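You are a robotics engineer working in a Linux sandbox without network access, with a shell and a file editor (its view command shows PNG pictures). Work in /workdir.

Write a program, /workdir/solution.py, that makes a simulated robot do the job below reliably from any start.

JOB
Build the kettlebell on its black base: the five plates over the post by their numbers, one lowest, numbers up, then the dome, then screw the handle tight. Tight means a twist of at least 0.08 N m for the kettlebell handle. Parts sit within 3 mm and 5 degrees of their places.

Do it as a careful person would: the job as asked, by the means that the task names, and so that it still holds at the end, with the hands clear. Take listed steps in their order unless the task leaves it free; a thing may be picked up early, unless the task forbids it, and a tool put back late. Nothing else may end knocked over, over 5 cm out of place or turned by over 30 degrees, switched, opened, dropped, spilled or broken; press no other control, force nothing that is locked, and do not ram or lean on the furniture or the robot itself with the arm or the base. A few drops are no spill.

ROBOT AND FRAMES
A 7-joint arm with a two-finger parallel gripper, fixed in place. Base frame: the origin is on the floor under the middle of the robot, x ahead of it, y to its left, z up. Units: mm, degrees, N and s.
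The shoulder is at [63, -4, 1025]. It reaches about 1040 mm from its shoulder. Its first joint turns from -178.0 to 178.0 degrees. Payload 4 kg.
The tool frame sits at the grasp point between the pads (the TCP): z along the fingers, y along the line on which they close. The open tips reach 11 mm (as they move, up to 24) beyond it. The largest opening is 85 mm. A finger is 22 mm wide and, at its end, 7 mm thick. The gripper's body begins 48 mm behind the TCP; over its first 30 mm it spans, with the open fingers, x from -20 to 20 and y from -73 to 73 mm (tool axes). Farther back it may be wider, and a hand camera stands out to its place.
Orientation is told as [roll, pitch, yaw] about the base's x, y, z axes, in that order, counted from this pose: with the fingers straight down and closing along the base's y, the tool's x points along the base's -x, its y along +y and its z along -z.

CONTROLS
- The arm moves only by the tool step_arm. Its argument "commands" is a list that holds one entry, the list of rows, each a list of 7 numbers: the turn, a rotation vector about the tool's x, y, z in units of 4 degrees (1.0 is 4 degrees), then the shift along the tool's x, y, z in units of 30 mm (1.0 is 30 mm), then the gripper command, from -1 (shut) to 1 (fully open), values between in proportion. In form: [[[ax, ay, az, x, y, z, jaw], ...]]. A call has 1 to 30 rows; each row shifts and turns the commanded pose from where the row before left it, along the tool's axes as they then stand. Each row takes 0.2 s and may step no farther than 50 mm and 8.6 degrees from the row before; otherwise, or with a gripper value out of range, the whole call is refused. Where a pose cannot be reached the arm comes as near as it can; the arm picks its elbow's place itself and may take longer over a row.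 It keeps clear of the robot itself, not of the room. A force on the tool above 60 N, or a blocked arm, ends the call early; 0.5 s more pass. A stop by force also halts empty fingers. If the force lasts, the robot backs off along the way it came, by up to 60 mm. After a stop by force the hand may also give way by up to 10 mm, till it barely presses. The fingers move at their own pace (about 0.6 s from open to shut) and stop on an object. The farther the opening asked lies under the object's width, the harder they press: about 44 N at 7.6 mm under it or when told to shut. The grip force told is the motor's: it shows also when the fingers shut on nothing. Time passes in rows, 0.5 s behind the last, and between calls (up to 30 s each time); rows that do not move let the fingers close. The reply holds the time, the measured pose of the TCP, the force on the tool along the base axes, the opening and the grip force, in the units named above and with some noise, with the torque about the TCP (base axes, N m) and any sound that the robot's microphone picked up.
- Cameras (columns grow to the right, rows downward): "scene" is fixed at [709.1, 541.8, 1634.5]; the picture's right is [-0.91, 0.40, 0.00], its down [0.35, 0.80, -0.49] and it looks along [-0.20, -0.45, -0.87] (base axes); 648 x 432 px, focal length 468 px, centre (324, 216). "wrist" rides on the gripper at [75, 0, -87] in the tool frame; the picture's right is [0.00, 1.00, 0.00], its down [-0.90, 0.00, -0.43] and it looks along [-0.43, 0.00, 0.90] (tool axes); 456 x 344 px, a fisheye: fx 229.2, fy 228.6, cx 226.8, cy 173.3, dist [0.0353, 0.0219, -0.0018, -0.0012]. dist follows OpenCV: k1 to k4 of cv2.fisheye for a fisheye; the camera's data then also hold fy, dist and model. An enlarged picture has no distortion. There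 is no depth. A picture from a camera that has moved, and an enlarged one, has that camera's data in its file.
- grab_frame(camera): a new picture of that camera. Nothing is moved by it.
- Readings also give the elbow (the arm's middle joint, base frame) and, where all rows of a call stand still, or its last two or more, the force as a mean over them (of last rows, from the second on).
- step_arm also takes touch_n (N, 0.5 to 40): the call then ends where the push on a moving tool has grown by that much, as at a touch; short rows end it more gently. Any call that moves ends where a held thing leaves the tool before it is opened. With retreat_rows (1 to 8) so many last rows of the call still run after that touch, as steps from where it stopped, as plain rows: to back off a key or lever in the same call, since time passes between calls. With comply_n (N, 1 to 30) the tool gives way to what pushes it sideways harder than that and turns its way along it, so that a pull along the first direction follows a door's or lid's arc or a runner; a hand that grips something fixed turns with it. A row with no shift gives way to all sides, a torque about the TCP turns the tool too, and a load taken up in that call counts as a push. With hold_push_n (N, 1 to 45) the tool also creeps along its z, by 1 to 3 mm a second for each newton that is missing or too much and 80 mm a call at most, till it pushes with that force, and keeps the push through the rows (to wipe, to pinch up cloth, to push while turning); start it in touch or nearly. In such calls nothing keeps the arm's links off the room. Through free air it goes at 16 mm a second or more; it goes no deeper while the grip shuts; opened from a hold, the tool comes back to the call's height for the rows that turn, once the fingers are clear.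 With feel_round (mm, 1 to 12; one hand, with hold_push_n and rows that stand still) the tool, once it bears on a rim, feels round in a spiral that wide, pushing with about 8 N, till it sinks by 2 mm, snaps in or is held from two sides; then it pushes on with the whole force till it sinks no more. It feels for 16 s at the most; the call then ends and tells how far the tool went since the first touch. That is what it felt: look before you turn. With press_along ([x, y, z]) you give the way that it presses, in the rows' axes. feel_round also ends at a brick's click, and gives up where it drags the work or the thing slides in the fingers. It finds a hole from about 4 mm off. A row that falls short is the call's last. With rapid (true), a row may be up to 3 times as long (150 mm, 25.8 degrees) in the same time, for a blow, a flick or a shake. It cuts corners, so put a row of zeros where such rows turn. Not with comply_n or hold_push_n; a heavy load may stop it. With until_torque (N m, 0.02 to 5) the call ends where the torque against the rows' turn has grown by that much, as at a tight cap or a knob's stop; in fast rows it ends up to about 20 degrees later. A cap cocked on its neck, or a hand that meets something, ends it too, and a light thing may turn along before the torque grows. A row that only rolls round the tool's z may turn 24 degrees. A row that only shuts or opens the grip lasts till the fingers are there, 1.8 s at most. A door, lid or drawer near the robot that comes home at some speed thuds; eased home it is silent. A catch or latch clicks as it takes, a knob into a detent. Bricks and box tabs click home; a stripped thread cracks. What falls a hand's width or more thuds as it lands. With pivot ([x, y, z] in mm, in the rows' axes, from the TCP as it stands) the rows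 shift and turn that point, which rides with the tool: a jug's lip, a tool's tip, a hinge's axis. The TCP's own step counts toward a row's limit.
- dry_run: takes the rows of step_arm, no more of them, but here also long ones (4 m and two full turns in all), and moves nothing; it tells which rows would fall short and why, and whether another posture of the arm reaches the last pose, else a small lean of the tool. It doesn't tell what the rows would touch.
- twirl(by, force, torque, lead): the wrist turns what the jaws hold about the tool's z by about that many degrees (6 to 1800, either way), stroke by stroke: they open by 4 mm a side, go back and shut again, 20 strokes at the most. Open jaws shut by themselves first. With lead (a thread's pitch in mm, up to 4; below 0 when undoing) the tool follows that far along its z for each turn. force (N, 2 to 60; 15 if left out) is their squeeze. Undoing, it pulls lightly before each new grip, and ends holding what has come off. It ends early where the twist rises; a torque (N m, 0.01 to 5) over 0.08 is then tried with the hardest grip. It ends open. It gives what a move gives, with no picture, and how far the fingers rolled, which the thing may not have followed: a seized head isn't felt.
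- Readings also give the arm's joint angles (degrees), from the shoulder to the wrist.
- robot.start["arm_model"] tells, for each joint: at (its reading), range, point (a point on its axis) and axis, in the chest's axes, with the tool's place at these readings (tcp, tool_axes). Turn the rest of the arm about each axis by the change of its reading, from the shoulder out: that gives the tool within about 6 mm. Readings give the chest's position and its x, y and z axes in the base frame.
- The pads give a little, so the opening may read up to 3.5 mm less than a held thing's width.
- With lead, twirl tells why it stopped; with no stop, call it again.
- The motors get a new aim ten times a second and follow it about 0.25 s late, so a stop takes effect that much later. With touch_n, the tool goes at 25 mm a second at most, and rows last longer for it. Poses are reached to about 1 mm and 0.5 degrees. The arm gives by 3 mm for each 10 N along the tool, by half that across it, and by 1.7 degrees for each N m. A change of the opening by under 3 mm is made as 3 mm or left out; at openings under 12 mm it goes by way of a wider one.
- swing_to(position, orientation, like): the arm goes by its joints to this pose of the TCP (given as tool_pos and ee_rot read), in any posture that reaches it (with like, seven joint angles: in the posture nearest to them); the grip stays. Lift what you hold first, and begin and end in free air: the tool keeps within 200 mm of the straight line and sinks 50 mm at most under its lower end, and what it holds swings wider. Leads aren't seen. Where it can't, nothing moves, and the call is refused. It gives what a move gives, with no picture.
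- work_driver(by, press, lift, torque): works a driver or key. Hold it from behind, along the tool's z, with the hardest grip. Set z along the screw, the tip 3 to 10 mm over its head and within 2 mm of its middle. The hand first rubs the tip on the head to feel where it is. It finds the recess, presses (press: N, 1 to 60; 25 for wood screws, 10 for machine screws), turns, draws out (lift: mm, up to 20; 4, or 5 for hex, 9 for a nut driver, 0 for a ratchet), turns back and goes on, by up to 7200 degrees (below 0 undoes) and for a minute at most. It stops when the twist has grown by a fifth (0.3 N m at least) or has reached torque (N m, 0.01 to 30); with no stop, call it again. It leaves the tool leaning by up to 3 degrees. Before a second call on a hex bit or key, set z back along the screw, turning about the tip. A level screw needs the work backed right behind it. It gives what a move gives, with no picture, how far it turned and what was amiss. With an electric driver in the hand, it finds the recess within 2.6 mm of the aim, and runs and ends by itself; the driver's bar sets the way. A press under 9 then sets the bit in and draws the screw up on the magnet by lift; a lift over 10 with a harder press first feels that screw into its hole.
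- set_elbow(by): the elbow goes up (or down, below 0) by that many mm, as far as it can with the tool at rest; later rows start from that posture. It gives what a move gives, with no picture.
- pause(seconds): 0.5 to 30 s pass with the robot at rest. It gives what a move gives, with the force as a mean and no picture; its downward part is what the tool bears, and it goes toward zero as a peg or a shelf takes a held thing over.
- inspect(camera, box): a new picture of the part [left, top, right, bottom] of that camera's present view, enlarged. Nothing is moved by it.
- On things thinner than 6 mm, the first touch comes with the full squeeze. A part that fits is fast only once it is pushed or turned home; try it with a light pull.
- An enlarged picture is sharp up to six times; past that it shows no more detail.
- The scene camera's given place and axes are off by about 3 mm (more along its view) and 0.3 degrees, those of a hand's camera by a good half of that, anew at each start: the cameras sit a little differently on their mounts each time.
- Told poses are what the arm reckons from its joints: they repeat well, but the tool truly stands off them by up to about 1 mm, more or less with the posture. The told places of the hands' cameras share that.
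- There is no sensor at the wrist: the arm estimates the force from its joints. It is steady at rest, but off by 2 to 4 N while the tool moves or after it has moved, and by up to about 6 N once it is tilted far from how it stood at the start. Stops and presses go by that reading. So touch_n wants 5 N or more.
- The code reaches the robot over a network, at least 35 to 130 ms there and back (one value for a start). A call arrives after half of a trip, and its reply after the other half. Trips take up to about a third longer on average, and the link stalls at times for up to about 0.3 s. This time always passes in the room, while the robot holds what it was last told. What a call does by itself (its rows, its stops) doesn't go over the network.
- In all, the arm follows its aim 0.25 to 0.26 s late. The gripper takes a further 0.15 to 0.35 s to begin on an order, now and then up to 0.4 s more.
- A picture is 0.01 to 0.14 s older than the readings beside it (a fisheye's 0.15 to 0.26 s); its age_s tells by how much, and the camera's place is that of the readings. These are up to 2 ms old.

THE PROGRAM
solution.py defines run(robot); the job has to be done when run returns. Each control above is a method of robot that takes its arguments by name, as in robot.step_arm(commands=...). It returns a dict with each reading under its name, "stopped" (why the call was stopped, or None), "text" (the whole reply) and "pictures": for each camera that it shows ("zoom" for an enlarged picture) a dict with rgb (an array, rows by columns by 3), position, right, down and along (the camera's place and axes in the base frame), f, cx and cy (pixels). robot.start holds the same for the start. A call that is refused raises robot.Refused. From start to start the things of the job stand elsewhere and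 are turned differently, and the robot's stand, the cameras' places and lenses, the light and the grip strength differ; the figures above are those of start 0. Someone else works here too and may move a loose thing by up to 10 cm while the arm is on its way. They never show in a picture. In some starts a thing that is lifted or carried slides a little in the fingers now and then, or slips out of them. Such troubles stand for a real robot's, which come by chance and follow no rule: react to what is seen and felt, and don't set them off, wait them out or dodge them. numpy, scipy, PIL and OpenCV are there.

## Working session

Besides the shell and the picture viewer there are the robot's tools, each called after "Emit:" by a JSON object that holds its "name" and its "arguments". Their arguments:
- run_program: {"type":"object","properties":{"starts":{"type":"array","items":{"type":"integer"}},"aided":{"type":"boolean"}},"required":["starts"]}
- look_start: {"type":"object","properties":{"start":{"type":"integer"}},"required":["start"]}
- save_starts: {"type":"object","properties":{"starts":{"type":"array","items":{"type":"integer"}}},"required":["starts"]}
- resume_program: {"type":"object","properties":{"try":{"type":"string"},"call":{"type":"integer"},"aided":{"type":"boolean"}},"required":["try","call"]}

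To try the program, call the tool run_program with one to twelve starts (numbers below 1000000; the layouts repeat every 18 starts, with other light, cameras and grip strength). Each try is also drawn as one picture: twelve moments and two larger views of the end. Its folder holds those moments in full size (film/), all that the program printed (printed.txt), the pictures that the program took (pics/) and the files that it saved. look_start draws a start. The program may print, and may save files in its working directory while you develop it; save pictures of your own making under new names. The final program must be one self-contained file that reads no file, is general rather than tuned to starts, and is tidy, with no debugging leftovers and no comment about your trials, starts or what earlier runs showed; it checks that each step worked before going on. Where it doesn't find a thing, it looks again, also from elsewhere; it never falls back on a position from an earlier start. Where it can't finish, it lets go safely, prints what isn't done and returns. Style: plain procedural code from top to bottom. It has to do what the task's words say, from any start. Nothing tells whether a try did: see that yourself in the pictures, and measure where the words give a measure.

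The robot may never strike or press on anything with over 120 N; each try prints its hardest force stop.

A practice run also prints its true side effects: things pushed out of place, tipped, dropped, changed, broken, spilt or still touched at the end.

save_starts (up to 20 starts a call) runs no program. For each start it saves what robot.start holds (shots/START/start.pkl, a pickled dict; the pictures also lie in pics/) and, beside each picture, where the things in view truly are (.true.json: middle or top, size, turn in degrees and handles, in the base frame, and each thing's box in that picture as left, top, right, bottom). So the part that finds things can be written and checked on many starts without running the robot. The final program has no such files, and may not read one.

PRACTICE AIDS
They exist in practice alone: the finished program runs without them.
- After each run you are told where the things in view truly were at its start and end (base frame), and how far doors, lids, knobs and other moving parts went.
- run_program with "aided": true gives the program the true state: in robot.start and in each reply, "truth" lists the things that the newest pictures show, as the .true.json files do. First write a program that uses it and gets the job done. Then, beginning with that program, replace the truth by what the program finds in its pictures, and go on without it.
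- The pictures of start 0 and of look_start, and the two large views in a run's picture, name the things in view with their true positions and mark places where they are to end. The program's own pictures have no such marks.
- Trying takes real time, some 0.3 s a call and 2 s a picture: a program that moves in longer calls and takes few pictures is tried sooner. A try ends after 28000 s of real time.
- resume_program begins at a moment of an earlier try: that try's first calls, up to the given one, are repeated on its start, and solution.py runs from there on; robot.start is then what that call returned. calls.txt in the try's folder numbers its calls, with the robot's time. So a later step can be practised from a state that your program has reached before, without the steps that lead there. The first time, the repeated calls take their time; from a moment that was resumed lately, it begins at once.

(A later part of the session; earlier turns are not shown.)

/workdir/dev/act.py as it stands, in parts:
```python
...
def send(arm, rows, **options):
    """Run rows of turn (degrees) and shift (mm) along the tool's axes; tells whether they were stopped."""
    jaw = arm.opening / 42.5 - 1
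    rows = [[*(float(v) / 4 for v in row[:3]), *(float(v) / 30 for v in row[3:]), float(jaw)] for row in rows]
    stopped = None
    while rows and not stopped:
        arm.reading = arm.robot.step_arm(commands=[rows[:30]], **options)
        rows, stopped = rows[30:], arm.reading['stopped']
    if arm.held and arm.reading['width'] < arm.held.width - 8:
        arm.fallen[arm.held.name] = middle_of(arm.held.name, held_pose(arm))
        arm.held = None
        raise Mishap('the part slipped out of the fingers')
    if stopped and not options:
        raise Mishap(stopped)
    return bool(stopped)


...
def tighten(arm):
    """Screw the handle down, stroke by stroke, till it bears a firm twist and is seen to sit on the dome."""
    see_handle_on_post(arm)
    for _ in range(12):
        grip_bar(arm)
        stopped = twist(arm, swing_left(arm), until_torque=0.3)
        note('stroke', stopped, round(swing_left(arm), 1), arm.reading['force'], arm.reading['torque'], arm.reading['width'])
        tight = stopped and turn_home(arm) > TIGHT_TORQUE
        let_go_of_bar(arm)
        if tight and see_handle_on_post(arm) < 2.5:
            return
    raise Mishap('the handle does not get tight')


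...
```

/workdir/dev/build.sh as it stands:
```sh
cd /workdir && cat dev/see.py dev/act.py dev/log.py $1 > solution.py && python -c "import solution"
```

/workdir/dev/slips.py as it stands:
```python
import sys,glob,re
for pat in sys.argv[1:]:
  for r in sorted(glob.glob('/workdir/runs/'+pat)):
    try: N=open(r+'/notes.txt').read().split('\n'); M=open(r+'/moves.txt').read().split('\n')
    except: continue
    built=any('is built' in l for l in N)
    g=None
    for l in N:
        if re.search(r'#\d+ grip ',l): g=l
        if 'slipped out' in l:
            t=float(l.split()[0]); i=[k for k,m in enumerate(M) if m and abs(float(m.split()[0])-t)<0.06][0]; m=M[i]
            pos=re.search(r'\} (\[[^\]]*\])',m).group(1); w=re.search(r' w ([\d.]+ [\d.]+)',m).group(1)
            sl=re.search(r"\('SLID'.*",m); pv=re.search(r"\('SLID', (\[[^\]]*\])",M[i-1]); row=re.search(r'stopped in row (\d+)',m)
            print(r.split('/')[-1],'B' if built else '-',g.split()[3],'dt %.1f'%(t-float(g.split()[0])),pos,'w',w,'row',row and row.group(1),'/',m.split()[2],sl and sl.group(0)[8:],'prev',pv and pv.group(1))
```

```bash
cd /workdir; python dev/slips.py '041*'; echo; awk '$1>170 && $1<330' runs/041_start130/notes.txt | cut -c1-150; echo; grep -B12 -A14 "no way" runs/041_start138/notes.txt | cut -c1-150
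```

```text
041_start130 B 4 dt 4.4 [716.0, 242.5, 845.6] w 0.0 24.1 row 12 / 13  [-0.3, 2.6, -60.2], 0) [] prev [-1.4, -0.8, -0.1]
041_start130 B 4 dt 5.2 [720.7, 194.4, 885.6] w 4.4 2.7 row 5 / 9  [-2.3, 18.3, -99.2], 0) [] prev [-1.9, 0.7, 0.6]
041_start130 B 4 dt 1.4 [720.5, 213.6, 846.3] w 0.0 24.9 row 5 / 5  [-3.2, -2.0, -60.4], 0) [] prev None
041_start131 B 3 dt 2.8 [541.8, -80.6, 846.7] w 0.0 32.5 row 4 / 8  [-17.8, -46.3, -60.3], 0) [] prev [-0.5, -0.4, 0.6]
041_start134 B 3 dt 1.4 [490.4, -184.0, 845.5] w 23.7 0.0 row 5 / 5  [0.9, 0.1, -59.2], 0) [] prev None
041_start134 B handle dt 1.4 [512.3, -154.3, 929.7] w 0.0 15.0 row 5 / 6  [-0.6, 3.8, -75.0], 0) [] prev None
041_start135 B 1 dt 6.6 [578.5, -0.4, 910.2] w 0.0 20.8 row 6 / 7  [-7.2, -27.2, -124.1], 0) [] prev [2.3, -0.1, 0.3]
041_start135 B handle dt 1.5 [499.5, -220.2, 931.1] w 0.0 20.3 row 5 / 6  [-0.3, -0.9, -76.6], 0) [] prev None
041_start136 B 2 dt 1.2 [532.1, 390.2, 845.2] w 0.0 31.7 row 5 / 5  [0.1, 2.2, -59.4], 0) [] prev None
041_start136 B 3 dt 3.1 [544.6, -77.4, 845.9] w 0.0 34.4 row 5 / 11  [-25.5, -36.7, -60.0], 0) [] prev [-0.1, -0.3, 0.8]
041_start136 B dome dt 1.4 [645.8, 25.7, 859.6] w 27.9 2.7 row 5 / 5  [-4.2, -8.9, -60.0], 0) [] prev None
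041_start136 B dome dt 1.4 [643.5, 16.4, 859.9] w 29.6 0.1 row 5 / 5  [-1.9, -0.3, -60.8], 0) [] prev None

171.7 #30 look 4 25 0.94 (array([721.1, 242.6, 764.3]), 4)
171.7 #30 choice 4 10 stack 78 6.1
173.5 #31 free 4 0.95 [721.2 242.1 763.6] 1.5
173.5 #31 close 4 0.94 [721.1 242.2 764.3]
180.1 #31 touch 4 -0.4
181.5 #31 grip 4 34.1 34.0 [-0.  -0.4  0.6]
184.6 #32 held 4 0.98 [-0.2  0.1  0.4] [ 0.1 -0.8  0.5]
184.6 #32 slide 0.5 0.9
184.6 #33 look 3 25 0.74 (array([737.2,  74. , 805.9]), 0)
186.7 #33 PRINT stack plate 4: the part slipped out of the fingers
193.6 #35 search 4 0.8 [723. 211. 764.]
197.9 #36 look 4 25 0.93 (array([724.4, 212.6, 764.5]), 3)
197.9 #36 choice 4 10 stack 67 6.5
199.8 #37 free 4 0.94 [724.7 211.9 763.8] 1.8
199.8 #37 close 4 0.92 [724.6 211.9 764.5]
204.8 #37 touch 4 -0.5
206.1 #37 grip 4 34.1 34.0 [0.  0.7 0.6]
207.5 #37 PRINT stack plate 4: the part slipped out of the fingers
214.9 #39 search 4 0.78 [723. 209. 765.]
219.3 #40 look 4 25 0.94 (array([723.2, 210. , 764.3]), 2)
219.3 #40 choice 4 10 stack 66 6.5
221.2 #41 free 4 0.95 [723.3 210.  763.8] 1.6
221.2 #41 close 4 0.95 [723.1 210.  764.4]
227.1 #41 touch 4 -0.4
228.5 #41 grip 4 34.1 34.0 [-0.4 -0.7  0.8]
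232.4 #42 held 4 0.95 [0.7 0.2 0.1] [-0.  -0.7 -0.1]
232.4 #42 slide -0.2 0.7
232.4 #43 look 3 25 0.79 (array([737.5,  74.7, 806.5]), 0)
238.6 #44 held 4 0.98 [-0.4  0.5 -0.1] [ 0.2 -0.2  0.6]
238.6 #44 tip 0.93
238.6 #44 aim [736.5  73.9 873. ] [ 0.5 -0.7 13.6] 0.7
247.7 #44 down -0.5 [1.7, -0.3, 0.2]
251.6 #45 look 4 25 0.9 (array([736.5,  74.9, 817. ]), 0)
251.6 #45 tip 0.95
251.6 #45 stack 4 [736.5  74.9 811.9] 812.0 [737.   74.1 873. ]
256.2 #46 look 5 25 0.83 (array([552.8, 156.8, 765.3]), 0)
256.2 #46 choice 5 0 stack 74 8.3
258.0 #47 free 5 0.97 [553.  156.9 764.2] 1.7
258.0 #47 close 5 0.97 [553.  156.8 764.6]
262.9 #47 touch 5 -0.5
264.8 #47 grip 5 34.1 34.0 [-0.3  0.8  0.5]
270.7 #48 held 5 0.98 [1.  0.9 1.3] [ 0.6 -1.4  0.1]
270.7 #48 slide 0.6 1.5
270.7 #49 look 4 25 0.85 (array([735.9,  74.3, 816.3]), 0)
277.7 #50 held 5 0.98 [ 0.2 -0.3 -0. ] [0.1 0.4 0.1]
277.7 #50 tip 0.92
277.7 #50 aim [737.   73.9 873. ] [ 0.   0.2 13.6] 0.4
283.3 #50 down -0.4 [-1.7, 0.1, -1.5]
287.2 #51 look 5 25 0.87 (array([736.9,  74.7, 827. ]), 0)
287.2 #51 tip 0.95
287.2 #51 stack 5 [736.9  74.7 822.5] 822.0 [737.2  73.9 873. ]
289.4 #52 look dome 25 0.95 (array([668. , -90.7, 764.8]), 0)
289.4 #52 choice dome 28 stack 0 19.8
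291.2 #53 free dome 0.98 [668.  -89.6 764.7] 1.6
291.2 #53 close dome 0.99 [667.7 -89.6 765. ]
297.1 #53 touch dome -0.3
299.0 #53 grip dome 40.5 40.5 [-0.8  0.   2. ]
302.7 #54 held dome 1.0 [-0.4  1.2  0. ] [-0.9 -0.2  1.2]
302.7 #54 slide 0.3 0.2
302.7 #55 look 5 25 0.58 (array([736.9,  74.1, 826.7]), 0)
302.7 #56 look 5 120 0.51 (array([737.3,  74.6, 826.6]), 0)
311.7 #57 held dome 0.97 [ 0.3 -0.5  0.4] [ 0.2 -0.3 -0.4]
311.7 #57 tip 0.82
311.7 #57 aim [736.4  74.4 873. ] [ 1.  -0.3 13.3] 0.3
319.6 #57 down 2.7 [2.0, -1.5, -1.8]
323.3 #58 look dome 25 0.84 (array([736.3,  74.4, 836.9]), 0)
323.3 #58 tip 0.95
323.3 #58 stack dome [736.3  74.4 831.9] 832.0 [737.3  73.9 873. ]
326.1 #59 look handle 25 0.87 (array([ 790. , -187.4,  775.5]), 98)
326.1 #59 choice handle 1 shift 17 7.2
328.0 #60 free handle 0.84 [ 790.3 -187.   774.7] 98.6
328.0 #60 close handle 0.83 [ 790.4 -187.1  775. ]

267.9 #45 touch handle 1.6
269.2 #45 grip handle 20.9 20.5 [-0.4  0.   1.8]
280.5 #45 set down handle -1.8
286.7 #46 look handle 25 0.85 (array([468.4, -96.2, 775.6]), 98)
286.7 #46 choice handle 6 upend 19 7.3
288.6 #47 free handle 0.87 [468.2 -96.2 775.1] 98.1
288.6 #47 close handle 0.87 [468.2 -96.2 775.4]
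293.6 #47 touch handle 0.8
294.9 #47 grip handle 20.9 20.5 [ 0.5 -0.4  1.3]
294.9 #47 upend -1.0 [54, 54, 54]
301.0 #48 held handle 0.84 [-1.7 -1.4  0.8] [0.9 0.8 1.1]
307.4 #48 set down handle -0.1
314.7 #48 PRINT start the handle on its thread: it found no way there; nothing moved
326.3 #49 look dome 25 0.77 (array([597.7, 201.1, 837.4]), 0)
326.3 #49 tip 0.95
326.3 #49 stack dome [597.7 201.1 832.4] 832.0 [597.9 200.6 873. ]
330.4 #50 look handle 25 0.85 (array([466.6, -98.3, 809.4]), 0)
330.4 #50 choice handle 2 screw 34 78.9
332.2 #51 free handle 0.82 [466.6 -98.1 809.1] 0.1
332.2 #51 close handle 0.82 [466.6 -98.2 809.2]
339.4 #51 touch handle -0.4
340.8 #51 grip handle 20.3 20.5 [-0.3  0.3  0.1]
354.4 #52 over post 0.89 [-1.9  2.1  0. ] 0.88 [0.2 0.4]
358.5 #52 on post [-0.5  0.3 -1.2] [-0.7, -1.3, -0.9]
368.6 #52 first stroke 0 [ 0.2  1.4 -9.2] [0.9, -1.9, 4.6]
370.5 #52 pull 0.1 [4.2, -0.3, -15.2]
381.6 #53 on the post 0.82 [-0.5  0.6  9.6] [-0.1 -0.3  6.1] -0.1
```

```bash
cd /workdir; python dev/stats.py '041*'; t=$(grep "no way" runs/041_start138/notes.txt | awk '{print $1}'); awk -v t=$t '$1>t-12 && $1<t+22' runs/041_start138/moves.txt | sed -e 's/step_arm//' -e 's/T \[[^]]*\]//' | cut -c1-260
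```

```text
close dome             n= 15 med 0.97  low: 0.92(041/131#47) 0.95(041/136#57) 0.96(041/133#39)
close handle           n= 37 med 0.84  low: 0.77(041/138#45) 0.78(041/135#64) 0.78(041/136#68)
close plate            n= 69 med 0.96  low: 0.87(041/131#32) 0.89(041/135#33) 0.91(041/135#21)
down                   n= 72 med -0.70  low: -3.30(041/135#36) -2.90(041/138#12) -2.80(041/134#40)
free dome              n= 15 med 0.97  low: 0.95(041/133#39) 0.95(041/134#43) 0.95(041/141#40)
free handle            n= 37 med 0.84  low: 0.77(041/137#51) 0.77(041/138#45) 0.79(041/134#49)
free plate             n= 69 med 0.96  low: 0.86(041/131#32) 0.88(041/135#33) 0.91(041/135#15)
held dome              n= 28 med 0.99  low: 0.96(041/141#43) 0.97(041/130#57) 0.97(041/135#48)
held handle            n= 11 med 0.87  low: 0.84(041/135#55) 0.84(041/138#48) 0.86(041/131#56)
held plate             n=125 med 0.97  low: 0.89(041/134#26) 0.90(041/131#16) 0.92(041/131#28)
look base 25           n= 25 med 0.97  low: 0.77(041/135#17) 0.95(041/130#11) 0.95(041/131#11)
look dome 25           n= 41 med 0.91  low: 0.77(041/138#49) 0.78(041/131#57) 0.78(041/135#50)
look handle 25         n= 37 med 0.85  low: 0.70(041/136#67) 0.73(041/138#44) 0.76(041/139#44)
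look plate 120         n=  1 med 0.51  low: 0.51(041/130#56)
look plate 25          n=226 med 0.88  low: 0.58(041/130#55) 0.62(041/134#45) 0.65(041/135#47)
on the post            n= 24 med 0.86  low: 0.79(041/137#54) 0.82(041/138#53) 0.82(041/140#54)
over dome              n= 12 med 0.88  low: 0.86(041/140#52) 0.87(041/135#65) 0.87(041/137#52)
over handle            n= 12 med 0.91  low: 0.87(041/137#52) 0.89(041/131#60) 0.89(041/133#52)
search base            n= 12 med 0.86  low: 0.84(041/134#2) 0.84(041/138#2) 0.85(041/135#2)
search dome            n= 14 med 0.98  low: 0.90(041/137#2) 0.91(041/138#2) 0.92(041/131#2)
search plate           n= 68 med 0.75  low: 0.64(041/134#2) 0.65(041/137#2) 0.66(041/131#2)
set down               n= 25 med -0.80  low: -1.90(041/131#53) -1.80(041/136#23) -1.80(041/137#45)
tip free               n= 98 med 0.95  low: 0.77(041/134#59) 0.91(041/135#62) 0.93(041/132#13)
tip held               n= 77 med 0.91  low: 0.70(041/134#46) 0.75(041/135#49) 0.78(041/131#50)
touch dome             n= 15 med -0.30  low: -0.90(041/133#39) -0.40(041/131#47) -0.40(041/140#39)
touch handle           n= 37 med -0.70  low: -2.00(041/139#45) -1.80(041/132#46) -1.80(041/134#49)
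touch plate            n= 69 med -0.50  low: -1.30(041/141#34) -1.20(041/133#27) -1.20(041/133#9)
303.1  2 {} [455.8, -108.9, 868.3] [-88.8, 1.1, 132.5] F [-0.7, -1.9, -4.0]  w 20.9 22.9 [-107.5, 103.0, -68.8, 116.6, 2.1, 30.4, 24.0] None ('SLID', [0.4, -1.3, 0.2], 1) []
304.0  2 {} [455.1, -108.3, 867.4] [-88.6, 0.6, 133.0] F [-0.6, -3.0, -3.5]  w 20.9 22.6 [-107.2, 102.6, -68.6, 116.3, 1.9, 31.0, 23.6] None ('SLID', [0.6, -1.2, 0.2], 1) []
304.9  2 {} [455.1, -108.5, 868.8] [-88.8, 0.8, 132.6] F [-0.5, -2.9, -3.5]  w 20.9 23.1 [-107.4, 102.8, -68.8, 116.6, 1.9, 30.6, 23.8] None ('SLID', [0.3, -0.9, -0.3], 1) []
307.4  15 {'touch_n': 6} [455.3, -108.6, 851.5] [-89.2, 0.9, 132.7] F [-1.0, -1.5, -1.1]  w 20.9 23.2 [-107.6, 104.9, -67.2, 115.0, 2.9, 31.6, 25.4] stopped in row 10: the force on the tool changed by as much as was asked; the commanded pose now lies on the ro
308.4  2 {} [455.4, -108.6, 851.8] [-89.0, 0.9, 132.7] F [-1.2, -1.3, -3.9]  w 20.9 23.2 [-107.5, 104.7, -67.2, 115.1, 2.9, 31.5, 25.3] None ('SLID', [-0.1, -1.9, -0.4], 1) []
309.9  2 {} [455.4, -108.6, 851.9] [-89.0, 0.9, 132.7] F [-1.4, -1.3, -0.7]  w 44.4 0.1 [-107.5, 104.7, -67.3, 115.1, 2.9, 31.6, 25.3] None  []
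311.4  5 {} [422.4, -138.8, 852.1] [-89.0, 0.9, 132.6] F [1.1, 0.0, 0.0]  w 44.4 0.1 [-112.8, 102.6, -66.3, 112.7, 2.7, 39.4, 25.4] None  []
313.0  5 {} [422.3, -139.2, 900.6] [-89.0, 0.9, 132.7] F [0.0, -1.2, -2.3]  w 44.1 0.0 [-112.7, 97.6, -70.5, 116.0, -0.8, 38.0, 22.4] None  []
314.7  6 {} [369.0, -120.8, 1020.6] [-89.0, 0.9, 132.7] F [0.3, -1.8, -0.5]  w 44.1 0.0 [-121.7, 84.8, -82.6, 125.7, -9.3, 39.6, 13.9] None  []
316.1  2 {} [369.1, -120.8, 1020.5] [-89.0, 0.9, 132.7] F [0.3, -1.7, -0.4]  w 56.3 0.0 [-121.7, 84.9, -82.5, 125.7, -9.3, 39.6, 13.9] None  []
323.8 swing_to 0 {'position': [387.81185692263665, 50.0, 1129.505106211598], 'orientation': [1.2722218725854067e-14, 31.999999999999, 180.0], 'like': [8.640717354176484, 0, 0, 100, 0, 50, 0]} [387.3, 49.8, 1129.4] [-0.2, 32.1, 179.8] F [0.3, -0.1, -0.2]  w 56.
326.3  10 {} [586.6, 196.7, 928.3] [0.0, 31.7, -159.5] F [-0.1, -1.6, 1.0]  w 56.0 0.0 [13.8, 24.6, -8.7, 109.2, 14.2, 15.1, -12.9] None  []
330.4  15 {} [385.0, -171.2, 932.8] [-0.1, 0.2, 132.1] F [1.2, -0.6, 0.0]  w 31.9 0.1 [-25.1, 15.6, 3.6, 111.1, -1.2, 53.1, -18.6] None  []
332.2  5 {} [467.2, -98.3, 902.0] [0.1, -0.3, 132.6] F [1.1, -2.9, -0.3]  w 31.9 0.1 [-12.9, 24.5, 1.3, 104.1, -0.7, 51.8, -32.9] None  []
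333.6  2 {} [465.6, -97.9, 889.8] [0.0, 0.2, 132.6] F [0.6, -2.5, -0.3]  w 31.9 0.1 [-12.7, 25.2, 1.4, 105.8, -0.6, 48.8, -33.1] None  []
334.6  2 {} [467.0, -98.6, 890.0] [0.0, 0.2, 132.6] F [0.7, -2.3, -0.5]  w 31.9 0.1 [-12.8, 25.3, 1.4, 105.6, -0.6, 49.0, -33.0] None  []
335.6  2 {} [467.4, -98.2, 889.3] [0.1, -0.3, 132.6] F [0.8, -2.1, 0.5]  w 31.9 0.0 [-12.9, 25.6, 1.3, 105.1, -0.8, 49.5, -32.8] None  []
336.5  2 {} [466.3, -97.6, 890.2] [0.0, 0.2, 132.6] F [-0.1, -1.9, 0.7]  w 31.9 0.1 [-12.6, 25.2, 1.4, 105.7, -0.6, 48.9, -33.1] None  []
```

```bash
cd /workdir; for r in runs/040* runs/041*; do echo -n "$(grep 'on the post' $r/notes.txt | tail -1 | sed -e 's/.*\] \[/[/' ) "; grep -c "stroke True" $r/notes.txt; done | paste - - ; awk '$1>540' runs/041_start130/notes.txt | cut -c1-160; grep -B3 -A3 " down -3.3" runs/041_start135/notes.txt; t=$(grep " down -3.3" runs/041_start135/notes.txt | awk '{print $1}'); awk -v t=$t '$1>t-12 && $1<t+3' runs/041_start135/moves.txt | sed -e 's/step_arm//' -e 's/T \[[^]]*\]//' -e 's/stopped in row\([^:]*\):[^(]*/STOP\1/' | cut -c1-260
```

```text
[-0.8  0.4  0.3] 2.0 1	[ 0.  -0.  -0.6] 2.4 2
[-1.   0.4 -0.6] 2.0 2	[-0.4  0.3 -1.3] 2.6 1
[ 0.5 -0.4 -0.7] 4.5 1	[-0.2  0.1 -1. ] 1.8 1
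[ 0.2  0.4 -0.1] 2.9 1	[ 0.4 -0.2  0.3] 4.7 1
[-1.2  1.  -2. ] 2.6 1	[-0.9  0.7 -0.8] 2.2 1
[-0.   0.   0.1] 3.2 1	[-0.5  0.3 -0.2] 5.6 2
[ 0.2 -0.1  1.6] 4.9 1	[-0.5  0.3 -1.4] 2.2 1
[-0.3  0.2  0.9] 3.7 1	[ 0.2 -0.2 -1.1] 1.9 1
[-1.   0.6 -3.1] 6.0 1	[-0.2  0.2  0.1] 8.5 1
[ 0.3 -0.2 -1.6] 2.3 2	[-0.3  0.2 -1. ] 1.9 1
[-0.7  0.3 -0.9] 4.8 1	[-0.   0.   0.3] 4.0 1
[-0.6  0.4 -1.1] 6.6 1	[ 0.7 -0.4 -0.2] 2.2 1
547.7 #68 stroke False 0.1 [-2.3, 2.6, 1.4] [-0.03, -0.2, -0.26] 20.5
573.9 #68 stroke False 0.1 [-5.8, -0.3, 1.9] [0.01, -0.27, 0.01] 20.5
601.3 #68 stroke False 0.3 [-5.8, 0.2, 2.2] [-0.06, -0.06, -0.08] 20.9
618.7 #68 stroke True 106.9 [0.2, 1.0, 0.7] [0.0, 0.0, -0.56] 20.9
620.8 #68 torque [0.7, 0.58, 0.56, 0.54]
626.4 #68 torque [-0.09, -0.1, -0.09, -0.09]
637.1 #69 on the post 0.87 [-1.9 -2.1 16.6] [ 0.2 -0.1  1.6] 4.9
642.3 #69 PRINT The kettlebell is built.
1.3  4 {} [418.1, 240.9, 1043.0] [0.0, 0.0, 0.0] F [-2.0, 0.3, -0.6]  w 85.2 0.0 [21.3, 18.5, -17.4, 85.6, 5.6, 76.7, 141.0] None  []
```

```bash
cd /workdir; cat runs/03[78]*/notes.txt runs/04[01]*/notes.txt | awk '$3=="down"{print $4}' | sort -n | awk '{a[NR]=$1} END{print NR, a[1],a[2],a[3],a[int(NR/2)],a[NR-2],a[NR-1],a[NR]}'; sed -i 's/if tight and see_handle_on_post(arm) < 2.5:/if tight and see_handle_on_post(arm) < 3.5:/' dev/act.py; sh dev/build.sh
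```

```text
249 -1.9 -1.7 -1.7 -0.5 3.3 5.1 6.2
```

Emit:
{"name": "run_program", "arguments": {"starts": [142,143,144,145,146,147,148,149,150,151,152,153], "aided": true}}

```text
start 142: the program ran to its end; ended at 639 s after 372 calls; force stops 0; side effects: none; picture: runs/042_start142/film.png
truly, at the start (base frame, mm): kettlebell base middle [675.0, 175.0, 816.0], turned -87.0 degrees; red weight plate middle [510.0, 70.0, 765.0], turned -26.0 degrees; orange weight plate middle [485.0, 397.0, 765.0], turned -156.0 degrees; yellow weight plate middle [478.0, -142.0, 765.0], turned -143.0 degrees; green weight plate middle [670.0, 361.0, 765.0], turned -68.0 degrees; blue weight plate middle [509.0, 212.0, 765.0], turned 4.0 degrees; kettlebell dome middle [661.0, 26.0, 773.0], turned 120.0 degrees; kettlebell handle middle [646.0, -136.0, 776.0], turned -170.0 degrees; used paper cup middle [720.0, -380.0, 799.0], turned -70.0 degrees
truly, at the end (base frame, mm): kettlebell base middle [675.0, 174.0, 816.0], turned -88.0 degrees; red weight plate middle [674.0, 174.0, 787.0], turned -75.0 degrees; orange weight plate middle [674.0, 174.0, 797.0], turned 105.0 degrees; yellow weight plate middle [676.0, 174.0, 807.0], turned -74.0 degrees; green weight plate middle [676.0, 174.0, 817.0], turned -75.0 degrees; blue weight plate middle [674.0, 174.0, 827.0], turned -75.0 degrees; kettlebell dome middle [675.0, 175.0, 845.0], turned 132.0 degrees; kettlebell handle middle [675.0, 174.0, 911.0], turned -167.0 degrees
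truly, parts that move: top left drawer unit drawer slides from 0 (shut) to 455 (open) mm: 0 at the start, 0 to 0 on the way, 0 at the end; second left drawer unit drawer slides from 0 (shut) to 455 (open) mm: 0 at the start, 0 to 0 on the way, 0 at the end; third left drawer unit drawer slides from 0 (shut) to 455 (open) mm: 0 at the start, 0 to 0 on the way, 0 at the end; left counter cupboard door turns from 0 (shut) to 108 (open) degrees: 0 at the start, 0 to 0 on the way, 0 at the end; spray bottle trigger turns from 0 (shut) to 20 (open) degrees: -0 at the start, -0 to -0 on the way, -0 at the end
start the handle on its thread: the part slipped out of the fingers
The kettlebell is built.

start 143: the program ran to its end; ended at 577 s after 331 calls; force stops 0; side effects: none; picture: runs/042_start143/film.png
truly, at the start (base frame, mm): kettlebell base middle [714.0, 180.0, 816.0], turned -84.0 degrees; red weight plate middle [544.0, 78.0, 765.0], turned -123.0 degrees; orange weight plate middle [565.0, 409.0, 765.0], turned 72.0 degrees; yellow weight plate middle [529.0, -140.0, 765.0], turned -93.0 degrees; green weight plate middle [729.0, 348.0, 765.0], turned -99.0 degrees; blue weight plate middle [552.0, 252.0, 765.0], turned -77.0 degrees; kettlebell dome middle [718.0, 46.0, 773.0], turned -113.0 degrees; kettlebell handle middle [689.0, -129.0, 776.0], turned 117.0 degrees
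truly, at the end (base frame, mm): red weight plate middle [713.0, 179.0, 787.0], turned -75.0 degrees; orange weight plate middle [713.0, 179.0, 797.0], turned 105.0 degrees; yellow weight plate middle [712.0, 179.0, 807.0], turned -75.0 degrees; green weight plate middle [712.0, 180.0, 817.0], turned -75.0 degrees; blue weight plate middle [712.0, 180.0, 827.0], turned -75.0 degrees; kettlebell dome middle [712.0, 180.0, 845.0], turned -101.0 degrees; kettlebell handle middle [712.0, 179.0, 911.0], turned 71.0 degrees
truly, parts that move: top left drawer unit drawer slides from 0 (shut) to 455 (open) mm: 0 at the start, 0 to 0 on the way, 0 at the end; second left drawer unit drawer slides from 0 (shut) to 455 (open) mm: 0 at the start, 0 to 0 on the way, 0 at the end; third left drawer unit drawer slides from 0 (shut) to 455 (open) mm: 0 at the start, 0 to 0 on the way, 0 at the end; left counter cupboard door turns from 0 (shut) to 108 (open) degrees: 0 at the start, 0 to 0 on the way, 0 at the end
stack plate 2: 2 is not under the fingers
The kettlebell is built.

start 144: the program ran to its end; ended at 659 s after 373 calls; force stops 0; side effects: none; picture: runs/042_start144/film.png
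truly, at the start (base frame, mm): kettlebell base middle [674.0, 41.0, 816.0], turned 17.0 degrees; red weight plate middle [540.0, -15.0, 765.0], turned -79.0 degrees; orange weight plate middle [535.0, 317.0, 765.0], turned -15.0 degrees; yellow weight plate middle [550.0, -184.0, 765.0], turned -102.0 degrees; green weight plate middle [681.0, 318.0, 765.0], turned 94.0 degrees; blue weight plate middle [625.0, 182.0, 765.0], turned 1.0 degrees; kettlebell dome middle [687.0, -85.0, 773.0], turned -179.0 degrees; kettlebell handle middle [759.0, -201.0, 776.0], turned 159.0 degrees
truly, at the end (base frame, mm): red weight plate middle [674.0, 41.0, 787.0], turned -87.0 degrees; orange weight plate middle [674.0, 40.0, 797.0], turned -87.0 degrees; yellow weight plate middle [674.0, 41.0, 807.0], turned -104.0 degrees; green weight plate middle [674.0, 40.0, 817.0], turned 93.0 degrees; blue weight plate middle [674.0, 40.0, 827.0], turned -89.0 degrees; kettlebell dome middle [674.0, 40.0, 845.0], turned -177.0 degrees; kettlebell handle middle [674.0, 40.0, 911.0], turned 178.0 degrees
truly, parts that move: top left drawer unit drawer slides from 0 (shut) to 455 (open) mm: 0 at the start, 0 to 0 on the way, 0 at the end; second left drawer unit drawer slides from 0 (shut) to 455 (open) mm: 0 at the start, 0 to 0 on the way, 0 at the end; dial turns from 0 (shut) to 355 (open) degrees: 0 at the start, 0 to 0 on the way, 0 at the end; third left drawer unit drawer slides from 0 (shut) to 455 (open) mm: 0 at the start, 0 to 0 on the way, 0 at the end; spray bottle trigger turns from 0 (shut) to 20 (open) degrees: -0 at the start, -0 to -0 on the way, -0 at the end
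stack plate 2: the part slipped out of the fingers
stack plate 3: the part slipped out of the fingers
start the handle on its thread: the part slipped out of the fingers
The kettlebell is built.

start 145: the program ran to its end; ended at 851 s after 467 calls; force stops 0; side effects: none; picture: runs/042_start145/film.png
truly, at the start (base frame, mm): kettlebell base middle [638.0, 78.0, 816.0], turned 77.0 degrees; red weight plate middle [452.0, -105.0, 765.0], turned -121.0 degrees; orange weight plate middle [396.0, 262.0, 765.0], turned -102.0 degrees; yellow weight plate middle [458.0, -270.0, 765.0], turned -104.0 degrees; green weight plate middle [602.0, 242.0, 765.0], turned 66.0 degrees; blue weight plate middle [439.0, 91.0, 765.0], turned -59.0 degrees; kettlebell dome middle [605.0, -140.0, 773.0], turned -73.0 degrees; kettlebell handle middle [615.0, -227.0, 776.0], turned -170.0 degrees
truly, at the end (base frame, mm): red weight plate middle [639.0, 78.0, 787.0], turned 97.0 degrees; orange weight plate middle [638.0, 77.0, 797.0], turned -84.0 degrees; yellow weight plate middle [638.0, 77.0, 807.0], turned -84.0 degrees; green weight plate middle [638.0, 78.0, 817.0], turned 96.0 degrees; blue weight plate middle [638.0, 77.0, 827.0], turned -87.0 degrees; kettlebell dome middle [637.0, 78.0, 845.0], turned -52.0 degrees; kettlebell handle middle [638.0, 78.0, 911.0], turned -177.0 degrees
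truly, parts that move: dial turns from 0 (shut) to 355 (open) degrees: 0 at the start, 0 to 0 on the way, 0 at the end
stack plate 1: the part slipped out of the fingers
stack plate 1: the part slipped out of the fingers
stack plate 3: the part slipped out of the fingers
stack plate 3: the part slipped out of the fingers
stack plate 3: the part slipped out of the fingers
stack plate 4: the part slipped out of the fingers
The kettlebell is built.

start 146: the program ran to its end; ended at 594 s after 342 calls; force stops 0; side effects: none; picture: runs/042_start146/film.png
truly, at the start (base frame, mm): kettlebell base middle [697.0, 101.0, 816.0], turned 12.0 degrees; red weight plate middle [553.0, 33.0, 765.0], turned -101.0 degrees; orange weight plate middle [551.0, 325.0, 765.0], turned 87.0 degrees; yellow weight plate middle [527.0, -158.0, 765.0], turned 33.0 degrees; green weight plate middle [704.0, 288.0, 765.0], turned -136.0 degrees; blue weight plate middle [547.0, 186.0, 765.0], turned 112.0 degrees; kettlebell dome middle [731.0, -25.0, 773.0], turned -84.0 degrees; kettlebell handle middle [713.0, -178.0, 776.0], turned 88.0 degrees
truly, at the end (base frame, mm): red weight plate middle [697.0, 101.0, 787.0], turned -82.0 degrees; orange weight plate middle [695.0, 102.0, 797.0], turned 98.0 degrees; yellow weight plate middle [695.0, 101.0, 807.0], turned 99.0 degrees; green weight plate middle [695.0, 101.0, 817.0], turned -82.0 degrees; blue weight plate middle [696.0, 102.0, 827.0], turned 98.0 degrees; kettlebell dome middle [695.0, 101.0, 845.0], turned -73.0 degrees; kettlebell handle middle [696.0, 101.0, 911.0], turned -174.0 degrees
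truly, parts that move: top left drawer unit drawer slides from 0 (shut) to 455 (open) mm: 0 at the start, 0 to 0 on the way, 0 at the end; second left drawer unit drawer slides from 0 (shut) to 455 (open) mm: 0 at the start, 0 to 0 on the way, 0 at the end; third left drawer unit drawer slides from 0 (shut) to 455 (open) mm: 0 at the start, 0 to 0 on the way, 0 at the end; spray bottle trigger turns from 0 (shut) to 20 (open) degrees: -0 at the start, -0 to -0 on the way, -0 at the end
The kettlebell is built.

start 147: the program ran to its end; ended at 631 s after 367 calls; force stops 0; side effects: none; picture: runs/042_start147/film.png
truly, at the start (base frame, mm): kettlebell base middle [668.0, 101.0, 816.0], turned -64.0 degrees; red weight plate middle [518.0, -20.0, 765.0], turned 98.0 degrees; orange weight plate middle [498.0, 305.0, 765.0], turned -142.0 degrees; yellow weight plate middle [498.0, -235.0, 765.0], turned -75.0 degrees; green weight plate middle [664.0, 260.0, 765.0], turned -118.0 degrees; blue weight plate middle [460.0, 117.0, 765.0], turned 81.0 degrees; kettlebell dome middle [695.0, -50.0, 773.0], turned -74.0 degrees; kettlebell handle middle [659.0, -238.0, 776.0], turned 160.0 degrees; sponge middle [790.0, -310.0, 776.0]; used paper cup middle [720.0, -480.0, 799.0], turned -70.0 degrees
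truly, at the end (base frame, mm): orange weight plate middle [668.0, 101.0, 797.0], turned 98.0 degrees; yellow weight plate middle [668.0, 101.0, 807.0], turned -81.0 degrees; green weight plate middle [669.0, 100.0, 817.0], turned -82.0 degrees; blue weight plate middle [669.0, 101.0, 827.0], turned 97.0 degrees; kettlebell dome middle [668.0, 100.0, 845.0], turned -63.0 degrees; kettlebell handle middle [668.0, 101.0, 911.0], turned -175.0 degrees
truly, parts that move: top left drawer unit drawer slides from 0 (shut) to 455 (open) mm: 0 at the start, 0 to 0 on the way, 0 at the end; second left drawer unit drawer slides from 0 (shut) to 455 (open) mm: 0 at the start, 0 to 0 on the way, 0 at the end; third left drawer unit drawer slides from 0 (shut) to 455 (open) mm: 0 at the start, 0 to 0 on the way, 0 at the end
stack plate 3: the part slipped out of the fingers
The kettlebell is built.

start 148: the program ran to its end; ended at 549 s after 320 calls; force stops 0; side effects: none; picture: runs/042_start148/film.png
truly, at the start (base frame, mm): kettlebell base middle [736.0, 74.0, 816.0], turned 162.0 degrees; red weight plate middle [535.0, 18.0, 765.0], turned 0.0 degrees; orange weight plate middle [565.0, 286.0, 765.0], turned -90.0 degrees; yellow weight plate middle [577.0, -246.0, 765.0], turned -138.0 degrees; green weight plate middle [716.0, 271.0, 765.0], turned 115.0 degrees; blue weight plate middle [552.0, 157.0, 765.0], turned -177.0 degrees; kettlebell dome middle [666.0, -89.0, 773.0], turned -86.0 degrees; kettlebell handle middle [788.0, -190.0, 776.0], turned -19.0 degrees
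truly, at the end (base frame, mm): kettlebell base middle [736.0, 74.0, 816.0], turned 161.0 degrees; red weight plate middle [737.0, 74.0, 787.0], turned -84.0 degrees; orange weight plate middle [736.0, 73.0, 797.0], turned -84.0 degrees; yellow weight plate middle [737.0, 74.0, 807.0], turned -84.0 degrees; green weight plate middle [737.0, 74.0, 817.0], turned 96.0 degrees; blue weight plate middle [736.0, 73.0, 827.0], turned 95.0 degrees; kettlebell dome middle [736.0, 74.0, 845.0], turned -67.0 degrees; kettlebell handle middle [736.0, 74.0, 911.0], turned 0.0 degrees
truly, parts that move: top left drawer unit drawer slides from 0 (shut) to 455 (open) mm: 0 at the start, 0 to 0 on the way, 0 at the end; second left drawer unit drawer slides from 0 (shut) to 455 (open) mm: 0 at the start, 0 to 0 on the way, 0 at the end; dial turns from 0 (shut) to 355 (open) degrees: 0 at the start, 0 to 0 on the way, 0 at the end; third left drawer unit drawer slides from 0 (shut) to 455 (open) mm: 0 at the start, 0 to 0 on the way, 0 at the end; spray bottle trigger turns from 0 (shut) to 20 (open) degrees: -0 at the start, -0 to -0 on the way, -0 at the end; left counter cupboard door turns from 0 (shut) to 108 (open) degrees: 0 at the start, 0 to 0 on the way, 0 at the end
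The kettlebell is built.

start 149: the program ran to its end; ended at 560 s after 321 calls; force stops 0; side effects: none; picture: runs/042_start149/film.png
truly, at the start (base frame, mm): kettlebell base middle [637.0, 139.0, 816.0], turned -91.0 degrees; red weight plate middle [481.0, 63.0, 765.0], turned 0.0 degrees; orange weight plate middle [536.0, 381.0, 765.0], turned -103.0 degrees; yellow weight plate middle [518.0, -148.0, 765.0], turned -105.0 degrees; green weight plate middle [688.0, 266.0, 765.0], turned 10.0 degrees; blue weight plate middle [502.0, 227.0, 765.0], turned 54.0 degrees; kettlebell dome middle [610.0, -2.0, 773.0], turned -90.0 degrees; kettlebell handle middle [674.0, -146.0, 776.0], turned 93.0 degrees
truly, at the end (base frame, mm): red weight plate middle [637.0, 140.0, 787.0], turned -77.0 degrees; orange weight plate middle [637.0, 140.0, 797.0], turned -77.0 degrees; yellow weight plate middle [638.0, 140.0, 807.0], turned -77.0 degrees; green weight plate middle [637.0, 139.0, 817.0], turned -77.0 degrees; blue weight plate middle [637.0, 139.0, 827.0], turned 104.0 degrees; kettlebell dome middle [637.0, 139.0, 845.0], turned -77.0 degrees; kettlebell handle middle [637.0, 139.0, 911.0], turned -174.0 degrees
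truly, parts that move: top left drawer unit drawer slides from 0 (shut) to 455 (open) mm: 0 at the start, 0 to 0 on the way, 0 at the end; second left drawer unit drawer slides from 0 (shut) to 455 (open) mm: 0 at the start, 0 to 0 on the way, 0 at the end; dial turns from 0 (shut) to 355 (open) degrees: 0 at the start, 0 to 0 on the way, 0 at the end; third left drawer unit drawer slides from 0 (shut) to 455 (open) mm: 0 at the start, 0 to 0 on the way, 0 at the end; left counter cupboard door turns from 0 (shut) to 108 (open) degrees: 0 at the start, 0 to 0 on the way, 0 at the end
The kettlebell is built.

start 150: the program ran to its end; ended at 579 s after 349 calls; force stops 0; side effects: none; picture: runs/042_start150/film.png
truly, at the start (base frame, mm): kettlebell base middle [579.0, 184.0, 816.0], turned 77.0 degrees; red weight plate middle [472.0, 31.0, 765.0], turned -68.0 degrees; orange weight plate middle [459.0, 367.0, 765.0], turned -115.0 degrees; yellow weight plate middle [446.0, -188.0, 765.0], turned -97.0 degrees; green weight plate middle [620.0, 337.0, 765.0], turned 165.0 degrees; blue weight plate middle [434.0, 215.0, 765.0], turned 163.0 degrees; kettlebell dome middle [641.0, 0.0, 773.0], turned -95.0 degrees; kettlebell handle middle [600.0, -177.0, 776.0], turned -171.0 degrees
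truly, at the end (base frame, mm): kettlebell base middle [579.0, 184.0, 816.0], turned 76.0 degrees; red weight plate middle [579.0, 185.0, 787.0], turned -72.0 degrees; orange weight plate middle [580.0, 184.0, 797.0], turned -71.0 degrees; yellow weight plate middle [579.0, 184.0, 807.0], turned -71.0 degrees; green weight plate middle [579.0, 185.0, 817.0], turned 109.0 degrees; blue weight plate middle [578.0, 184.0, 827.0], turned 109.0 degrees; kettlebell dome middle [578.0, 184.0, 845.0], turned -77.0 degrees; kettlebell handle middle [579.0, 184.0, 911.0], turned -164.0 degrees
truly, parts that move: top left drawer unit drawer slides from 0 (shut) to 455 (open) mm: 0 at the start, 0 to 0 on the way, 0 at the end; second left drawer unit drawer slides from 0 (shut) to 455 (open) mm: 0 at the start, 0 to 0 on the way, 0 at the end; dial turns from 0 (shut) to 355 (open) degrees: 0 at the start, 0 to 0 on the way, 0 at the end; third left drawer unit drawer slides from 0 (shut) to 455 (open) mm: 0 at the start, 0 to 0 on the way, 0 at the end; left counter cupboard door turns from 0 (shut) to 108 (open) degrees: 0 at the start, 0 to 0 on the way, 0 at the end; water cooler cool paddle turns from 0 (shut) to 22 (open) degrees: -0 at the start, -0 to -0 on the way, -0 at the end
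The kettlebell is built.

start 151: the program ran to its end; ended at 609 s after 351 calls; force stops 0; side effects: none; picture: runs/042_start151/film.png
truly, at the start (base frame, mm): kettlebell base middle [712.0, 103.0, 816.0], turned 96.0 degrees; red weight plate middle [527.0, -17.0, 765.0], turned 138.0 degrees; orange weight plate middle [545.0, 311.0, 765.0], turned -101.0 degrees; yellow weight plate middle [525.0, -203.0, 765.0], turned -147.0 degrees; green weight plate middle [725.0, 255.0, 765.0], turned 110.0 degrees; blue weight plate middle [543.0, 158.0, 765.0], turned 55.0 degrees; kettlebell dome middle [680.0, -64.0, 773.0], turned -97.0 degrees; kettlebell handle middle [689.0, -176.0, 776.0], turned -12.0 degrees
truly, at the end (base frame, mm): red weight plate middle [713.0, 102.0, 787.0], turned 98.0 degrees; orange weight plate middle [712.0, 102.0, 797.0], turned -82.0 degrees; yellow weight plate middle [713.0, 102.0, 807.0], turned -82.0 degrees; green weight plate middle [712.0, 102.0, 817.0], turned 98.0 degrees; blue weight plate middle [712.0, 102.0, 827.0], turned 98.0 degrees; kettlebell dome middle [712.0, 102.0, 845.0], turned -83.0 degrees; kettlebell handle middle [713.0, 102.0, 911.0], turned 5.0 degrees
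truly, parts that move: top left drawer unit drawer slides from 0 (shut) to 455 (open) mm: 0 at the start, 0 to 0 on the way, 0 at the end; second left drawer unit drawer slides from 0 (shut) to 455 (open) mm: 0 at the start, 0 to 0 on the way, 0 at the end; dial turns from 0 (shut) to 355 (open) degrees: 0 at the start, 0 to 0 on the way, 0 at the end; third left drawer unit drawer slides from 0 (shut) to 455 (open) mm: 0 at the start, 0 to 0 on the way, 0 at the end
stack plate 1: the part slipped out of the fingers
stack plate 3: the part slipped out of the fingers
The kettlebell is built.

start 152: the program ran to its end; ended at 622 s after 358 calls; force stops 0; side effects: none; picture: runs/042_start152/film.png
truly, at the start (base frame, mm): kettlebell base middle [632.0, 142.0, 816.0], turned -88.0 degrees; red weight plate middle [502.0, -11.0, 765.0], turned -139.0 degrees; orange weight plate middle [484.0, 354.0, 765.0], turned -79.0 degrees; yellow weight plate middle [493.0, -189.0, 765.0], turned -173.0 degrees; green weight plate middle [655.0, 322.0, 765.0], turned 30.0 degrees; blue weight plate middle [485.0, 138.0, 765.0], turned -165.0 degrees; kettlebell dome middle [670.0, -6.0, 773.0], turned 28.0 degrees; kettlebell handle middle [667.0, -176.0, 776.0], turned 9.0 degrees
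truly, at the end (base frame, mm): red weight plate middle [633.0, 141.0, 787.0], turned -77.0 degrees; orange weight plate middle [633.0, 142.0, 797.0], turned -77.0 degrees; yellow weight plate middle [632.0, 141.0, 807.0], turned -77.0 degrees; green weight plate middle [632.0, 142.0, 817.0], turned 103.0 degrees; blue weight plate middle [632.0, 142.0, 827.0], turned 103.0 degrees; kettlebell dome middle [633.0, 142.0, 845.0], turned 48.0 degrees; kettlebell handle middle [633.0, 142.0, 911.0], turned 0.0 degrees
truly, parts that move: top left drawer unit drawer slides from 0 (shut) to 455 (open) mm: 0 at the start, 0 to 0 on the way, 0 at the end; dial turns from 0 (shut) to 355 (open) degrees: 0 at the start, 0 to 0 on the way, 0 at the end; second left drawer unit drawer slides from 0 (shut) to 455 (open) mm: 0 at the start, 0 to 0 on the way, 0 at the end; third left drawer unit drawer slides from 0 (shut) to 455 (open) mm: 0 at the start, 0 to 0 on the way, 0 at the end; left counter cupboard door turns from 0 (shut) to 108 (open) degrees: 0 at the start, 0 to 0 on the way, 0 at the end
The kettlebell is built.

start 153: the program ran to its end; ended at 566 s after 323 calls; force stops 0; side effects: none; picture: runs/042_start153/film.png
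truly, at the start (base frame, mm): kettlebell base middle [624.0, 80.0, 816.0], turned -79.0 degrees; red weight plate middle [553.0, -65.0, 765.0], turned -26.0 degrees; orange weight plate middle [528.0, 308.0, 765.0], turned 18.0 degrees; yellow weight plate middle [481.0, -251.0, 765.0], turned -173.0 degrees; green weight plate middle [692.0, 226.0, 765.0], turned -174.0 degrees; blue weight plate middle [490.0, 85.0, 765.0], turned -84.0 degrees; kettlebell dome middle [746.0, -119.0, 773.0], turned -4.0 degrees; kettlebell handle middle [641.0, -252.0, 776.0], turned -49.0 degrees
truly, at the end (base frame, mm): red weight plate middle [625.0, 80.0, 787.0], turned -83.0 degrees; orange weight plate middle [625.0, 80.0, 797.0], turned -83.0 degrees; yellow weight plate middle [624.0, 80.0, 807.0], turned -83.0 degrees; green weight plate middle [626.0, 80.0, 817.0], turned 97.0 degrees; blue weight plate middle [625.0, 80.0, 827.0], turned -84.0 degrees; kettlebell dome middle [625.0, 81.0, 845.0], turned 6.0 degrees; kettlebell handle middle [625.0, 80.0, 911.0], turned -4.0 degrees
truly, parts that move: top left drawer unit drawer slides from 0 (shut) to 455 (open) mm: 0 at the start, 0 to 0 on the way, 0 at the end; second left drawer unit drawer slides from 0 (shut) to 455 (open) mm: 0 at the start, 0 to 0 on the way, 0 at the end; third left drawer unit drawer slides from 0 (shut) to 455 (open) mm: 0 at the start, 0 to 0 on the way, 0 at the end; left counter cupboard door turns from 0 (shut) to 108 (open) degrees: 0 at the start, 0 to 0 on the way, 0 at the end
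start the handle on its thread: the part slipped out of the fingers
The kettlebell is built.
```

```bash
cd /workdir; grep -B6 -A12 "not under" runs/042_start143/notes.txt | cut -c1-140; python dev/slips.py '042*'; grep " down \| aim \| stack " runs/042_start146/notes.txt | cut -c1-120;  grep " down \| aim \| stack " runs/042_start143/notes.txt | cut -c1-120
```

```text
 69.0 #13 tip 0.95
 69.0 #13 stack 1 [713.  179.8 781.6] 782.0 [712.5 179.8 873. ]
 82.0 #14 look 2 25 0.93 (array([563.8, 409.5, 765. ]), 0)
 82.0 #14 choice 2 10 stack 57 8.0
 83.7 #15 free 2 0.18 [565.2 409.4 762.9] 4.6
 83.7 #15 close 2 0.23 [566.8 407.3 764.6]
 83.7 #15 PRINT stack plate 2: 2 is not under the fingers
 88.4 #16 look 2 25 0.0 None
 88.4 #17 look 2 120 0.91 (array([512.4, 387. , 765.2]), 0)
 90.6 #18 look 2 25 0.92 (array([511.6, 386.8, 765.1]), 0)
 90.6 #18 choice 2 10 stack 60 8.1
 92.3 #19 free 2 0.97 [511.9 386.6 764.4] 0.7
 92.3 #19 close 2 0.98 [511.8 386.7 764.5]
 98.2 #19 touch 2 -0.2
 99.6 #19 grip 2 33.8 34.0 [0.3 0.5 0.6]
103.3 #20 held 2 0.96 [-0.5 -0.6  0.5] [-0.  -0.8  0.2]
103.3 #20 slide 0.6 0.8
103.3 #21 look 1 25 0.82 (array([712. , 179.7, 786.5]), 0)
108.3 #22 held 2 0.99 [0.  0.1 0.2] [0.5 0.4 0.1]
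042_start142 B handle dt 1.6 [497.9, -113.2, 934.0] w 0.0 34.0 row 6 / 6  [62.7, 55.1, -104.8], 82) [] prev None
042_start144 B 2 dt 1.3 [533.2, 311.2, 846.1] w 0.0 30.8 row 5 / 5  [0.6, 2.5, -60.2], 0) [] prev None
042_start144 B 3 dt 13.0 [668.1, 40.0, 872.8] w 12.0 39.5 row 11 / 25  [-0.4, 1.1, -44.1], 0) [] prev [0.0, 1.0, -0.4]
042_start144 B handle dt 1.5 [549.5, -215.3, 931.8] w 0.0 31.6 row 5 / 6  [-1.3, 3.0, -77.7], 2) [] prev None
042_start145 B 1 dt 1.3 [446.3, -103.8, 846.0] w 0.0 22.9 row 5 / 5  [0.4, -0.7, -59.8], 0) [] prev None
042_start145 B 1 dt 9.9 [632.4, 75.1, 911.0] w 0.0 22.3 row 5 / 6  [-42.7, -110.6, -121.0], 174) [] prev [1.7, 0.1, -0.3]
042_start145 B 3 dt 1.3 [452.6, -269.2, 845.8] w 0.0 19.1 row 5 / 5  [1.1, 0.3, -59.5], 0) [] prev None
042_start145 B 3 dt 1.3 [452.6, -269.4, 845.7] w 0.0 23.4 row 5 / 5  [-0.5, 0.5, -59.4], 0) [] prev None
042_start145 B 3 dt 1.2 [451.0, -268.2, 844.6] w 0.0 22.7 row 5 / 5  [0.4, -0.7, -58.5], 0) [] prev None
042_start145 B 4 dt 1.4 [595.9, 243.2, 845.8] w 0.0 22.8 row 5 / 5  [1.5, 2.7, -59.6], 0) [] prev None
042_start147 B 3 dt 3.4 [552.8, -121.4, 846.2] w 0.0 31.5 row 7 / 11  [-19.5, -39.3, -59.9], 0) [] prev [0.1, -1.2, 0.8]
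042_start151 B 1 dt 1.2 [522.9, -22.1, 844.1] w 0.0 21.1 row 5 / 5  [1.8, 0.5, -59.3], 0) [] prev None
042_start151 B 3 dt 1.3 [522.1, -199.1, 844.9] w 22.3 2.0 row 5 / 5  [-0.8, 1.4, -59.2], 0) [] prev None
042_start153 B handle dt 1.2 [485.7, -259.7, 846.6] w 0.0 29.2 row 5 / 6  [0.7, 0.2, -60.0], 98) [] prev None
 34.2 #7 stack base [695.9 101.6 759.8] 760.0 [695.9 101.4 873. ]
 36.2 #8 choice 1 10 stack 14 8.0
 57.1 #12 aim [696.4 101.6 873. ] [-0.2 -0.5 14.5] 0.8
 69.1 #12 down -0.3 [-0.1, 0.5, -6.2]
 73.2 #13 stack 1 [696.6 101.4 782.1] 782.0 [696.1 101.6 873. ]
 86.3 #14 choice 2 10 stack 37 8.2
105.2 #18 aim [695.9 101.6 873. ] [ 0.7  0.5 14.4] 0.4
114.5 #18 down -0.4 [2.8, 0.1, -5.9]
118.3 #19 stack 2 [695.2 102.2 791.3] 792.0 [695.9 101.7 873. ]
122.2 #20 choice 3 10 stack 39 8.0
142.1 #24 aim [695.9 101.5 873. ] [ 0.3  0.3 13.9] 0.4
148.7 #24 down 1.0 [2.7, -0.6, -5.2]
152.8 #25 stack 3 [695.4 101.8 801.3] 802.0 [696.1 101.8 873. ]
156.2 #26 choice 4 10 stack 69 8.1
177.2 #30 aim [695.6 102.3 873. ] [ 1.2  1.  13.8] 0.1
183.4 #30 down -0.2 [4.6, -0.9, -5.5]
187.1 #31 stack 4 [695.  102.4 812.1] 812.0 [695.7 102.2 873. ]
189.4 #32 choice 5 10 stack 2 8.0
210.1 #36 aim [696.  101.9 873. ] [ 0.7  0.4 14.2] 0.7
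215.7 #36 down 0.1 [2.8, -2.1, -4.7]
219.6 #37 stack 5 [695.7 102.4 822.4] 822.0 [696.  101.9 873. ]
221.6 #38 choice dome 28 stack 0 13.0
240.6 #42 aim [695.2 102.1 873. ] [ 0.4 -0.5 14.4] 0.1
247.4 #42 down 0.7 [4.1, -1.7, -7.5]
251.2 #43 stack dome [695.3 101.9 832.2] 832.0 [696.  101.9 873. ]
276.9 #45 set down handle -0.7
311.3 #48 set down handle 0.7
327.4 #49 stack dome [695.2 101.9 832.5] 832.0 [696.  101.9 873. ]
 35.2 #7 stack base [712.5 180.2 759.7] 760.0 [712.5 180.  873. ]
 38.4 #8 choice 1 10 stack 43 8.1
 57.2 #12 aim [712.2 180.2 873. ] [ 0.4 -0.  14.3] 0.4
 64.9 #12 down -0.5 [-3.2, 0.6, 0.3]
 69.0 #13 stack 1 [713.  179.8 781.6] 782.0 [712.5 179.8 873. ]
 82.0 #14 choice 2 10 stack 57 8.0
 83.7 #15 PRINT stack plate 2: 2 is not under the fingers
 90.6 #18 choice 2 10 stack 60 8.1
108.3 #22 aim [712.3 180.1 873. ] [ 0.3 -0.3 14. ] 0.4
115.7 #22 down -1.1 [-4.1, -0.8, 1.1]
119.6 #23 stack 2 [712.9 180.1 790.9] 792.0 [712.4 180.1 873. ]
122.8 #24 choice 3 10 stack 18 7.8
143.3 #28 aim [712.1 180.1 873. ] [ 0.5  0.1 12.6] 1.5
151.1 #28 down -0.4 [-0.8, -0.6, 0.7]
154.9 #29 stack 3 [711.4 180.6 801.1] 802.0 [711.9 180.6 873. ]
157.2 #30 choice 4 10 stack 36 8.0
176.7 #34 aim [711.7 181.1 873. ] [ 0.2  1.3 13.8] 0.3
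184.8 #34 down -0.7 [-0.3, -2.4, 0.6]
188.6 #35 stack 4 [712.3 180.1 811.2] 812.0 [712.8 179.6 873. ]
190.8 #36 choice 5 10 stack 14 8.1
207.7 #40 aim [712.5 180.3 873. ] [ 0.7 -0.8 14.1] 0.5
214.1 #40 down -1.1 [-2.8, -2.3, -0.3]
218.0 #41 stack 5 [711.7 180.8 821.5] 822.0 [712.4 180.3 873. ]
220.2 #42 choice dome 28 stack 0 19.9
239.5 #46 aim [711.9 181.  873. ] [ 0.3 -0.7 13.5] 0.1
246.2 #46 down -0.2 [-0.2, -2.1, -1.4]
249.9 #47 stack dome [711.5 180.4 832. ] 832.0 [712.  180.2 873. ]
271.9 #49 set down handle -0.9
298.0 #52 set down handle 0.6
314.8 #53 stack dome [710.2 180.  831.8] 832.0 [711.  179.7 873. ]
```

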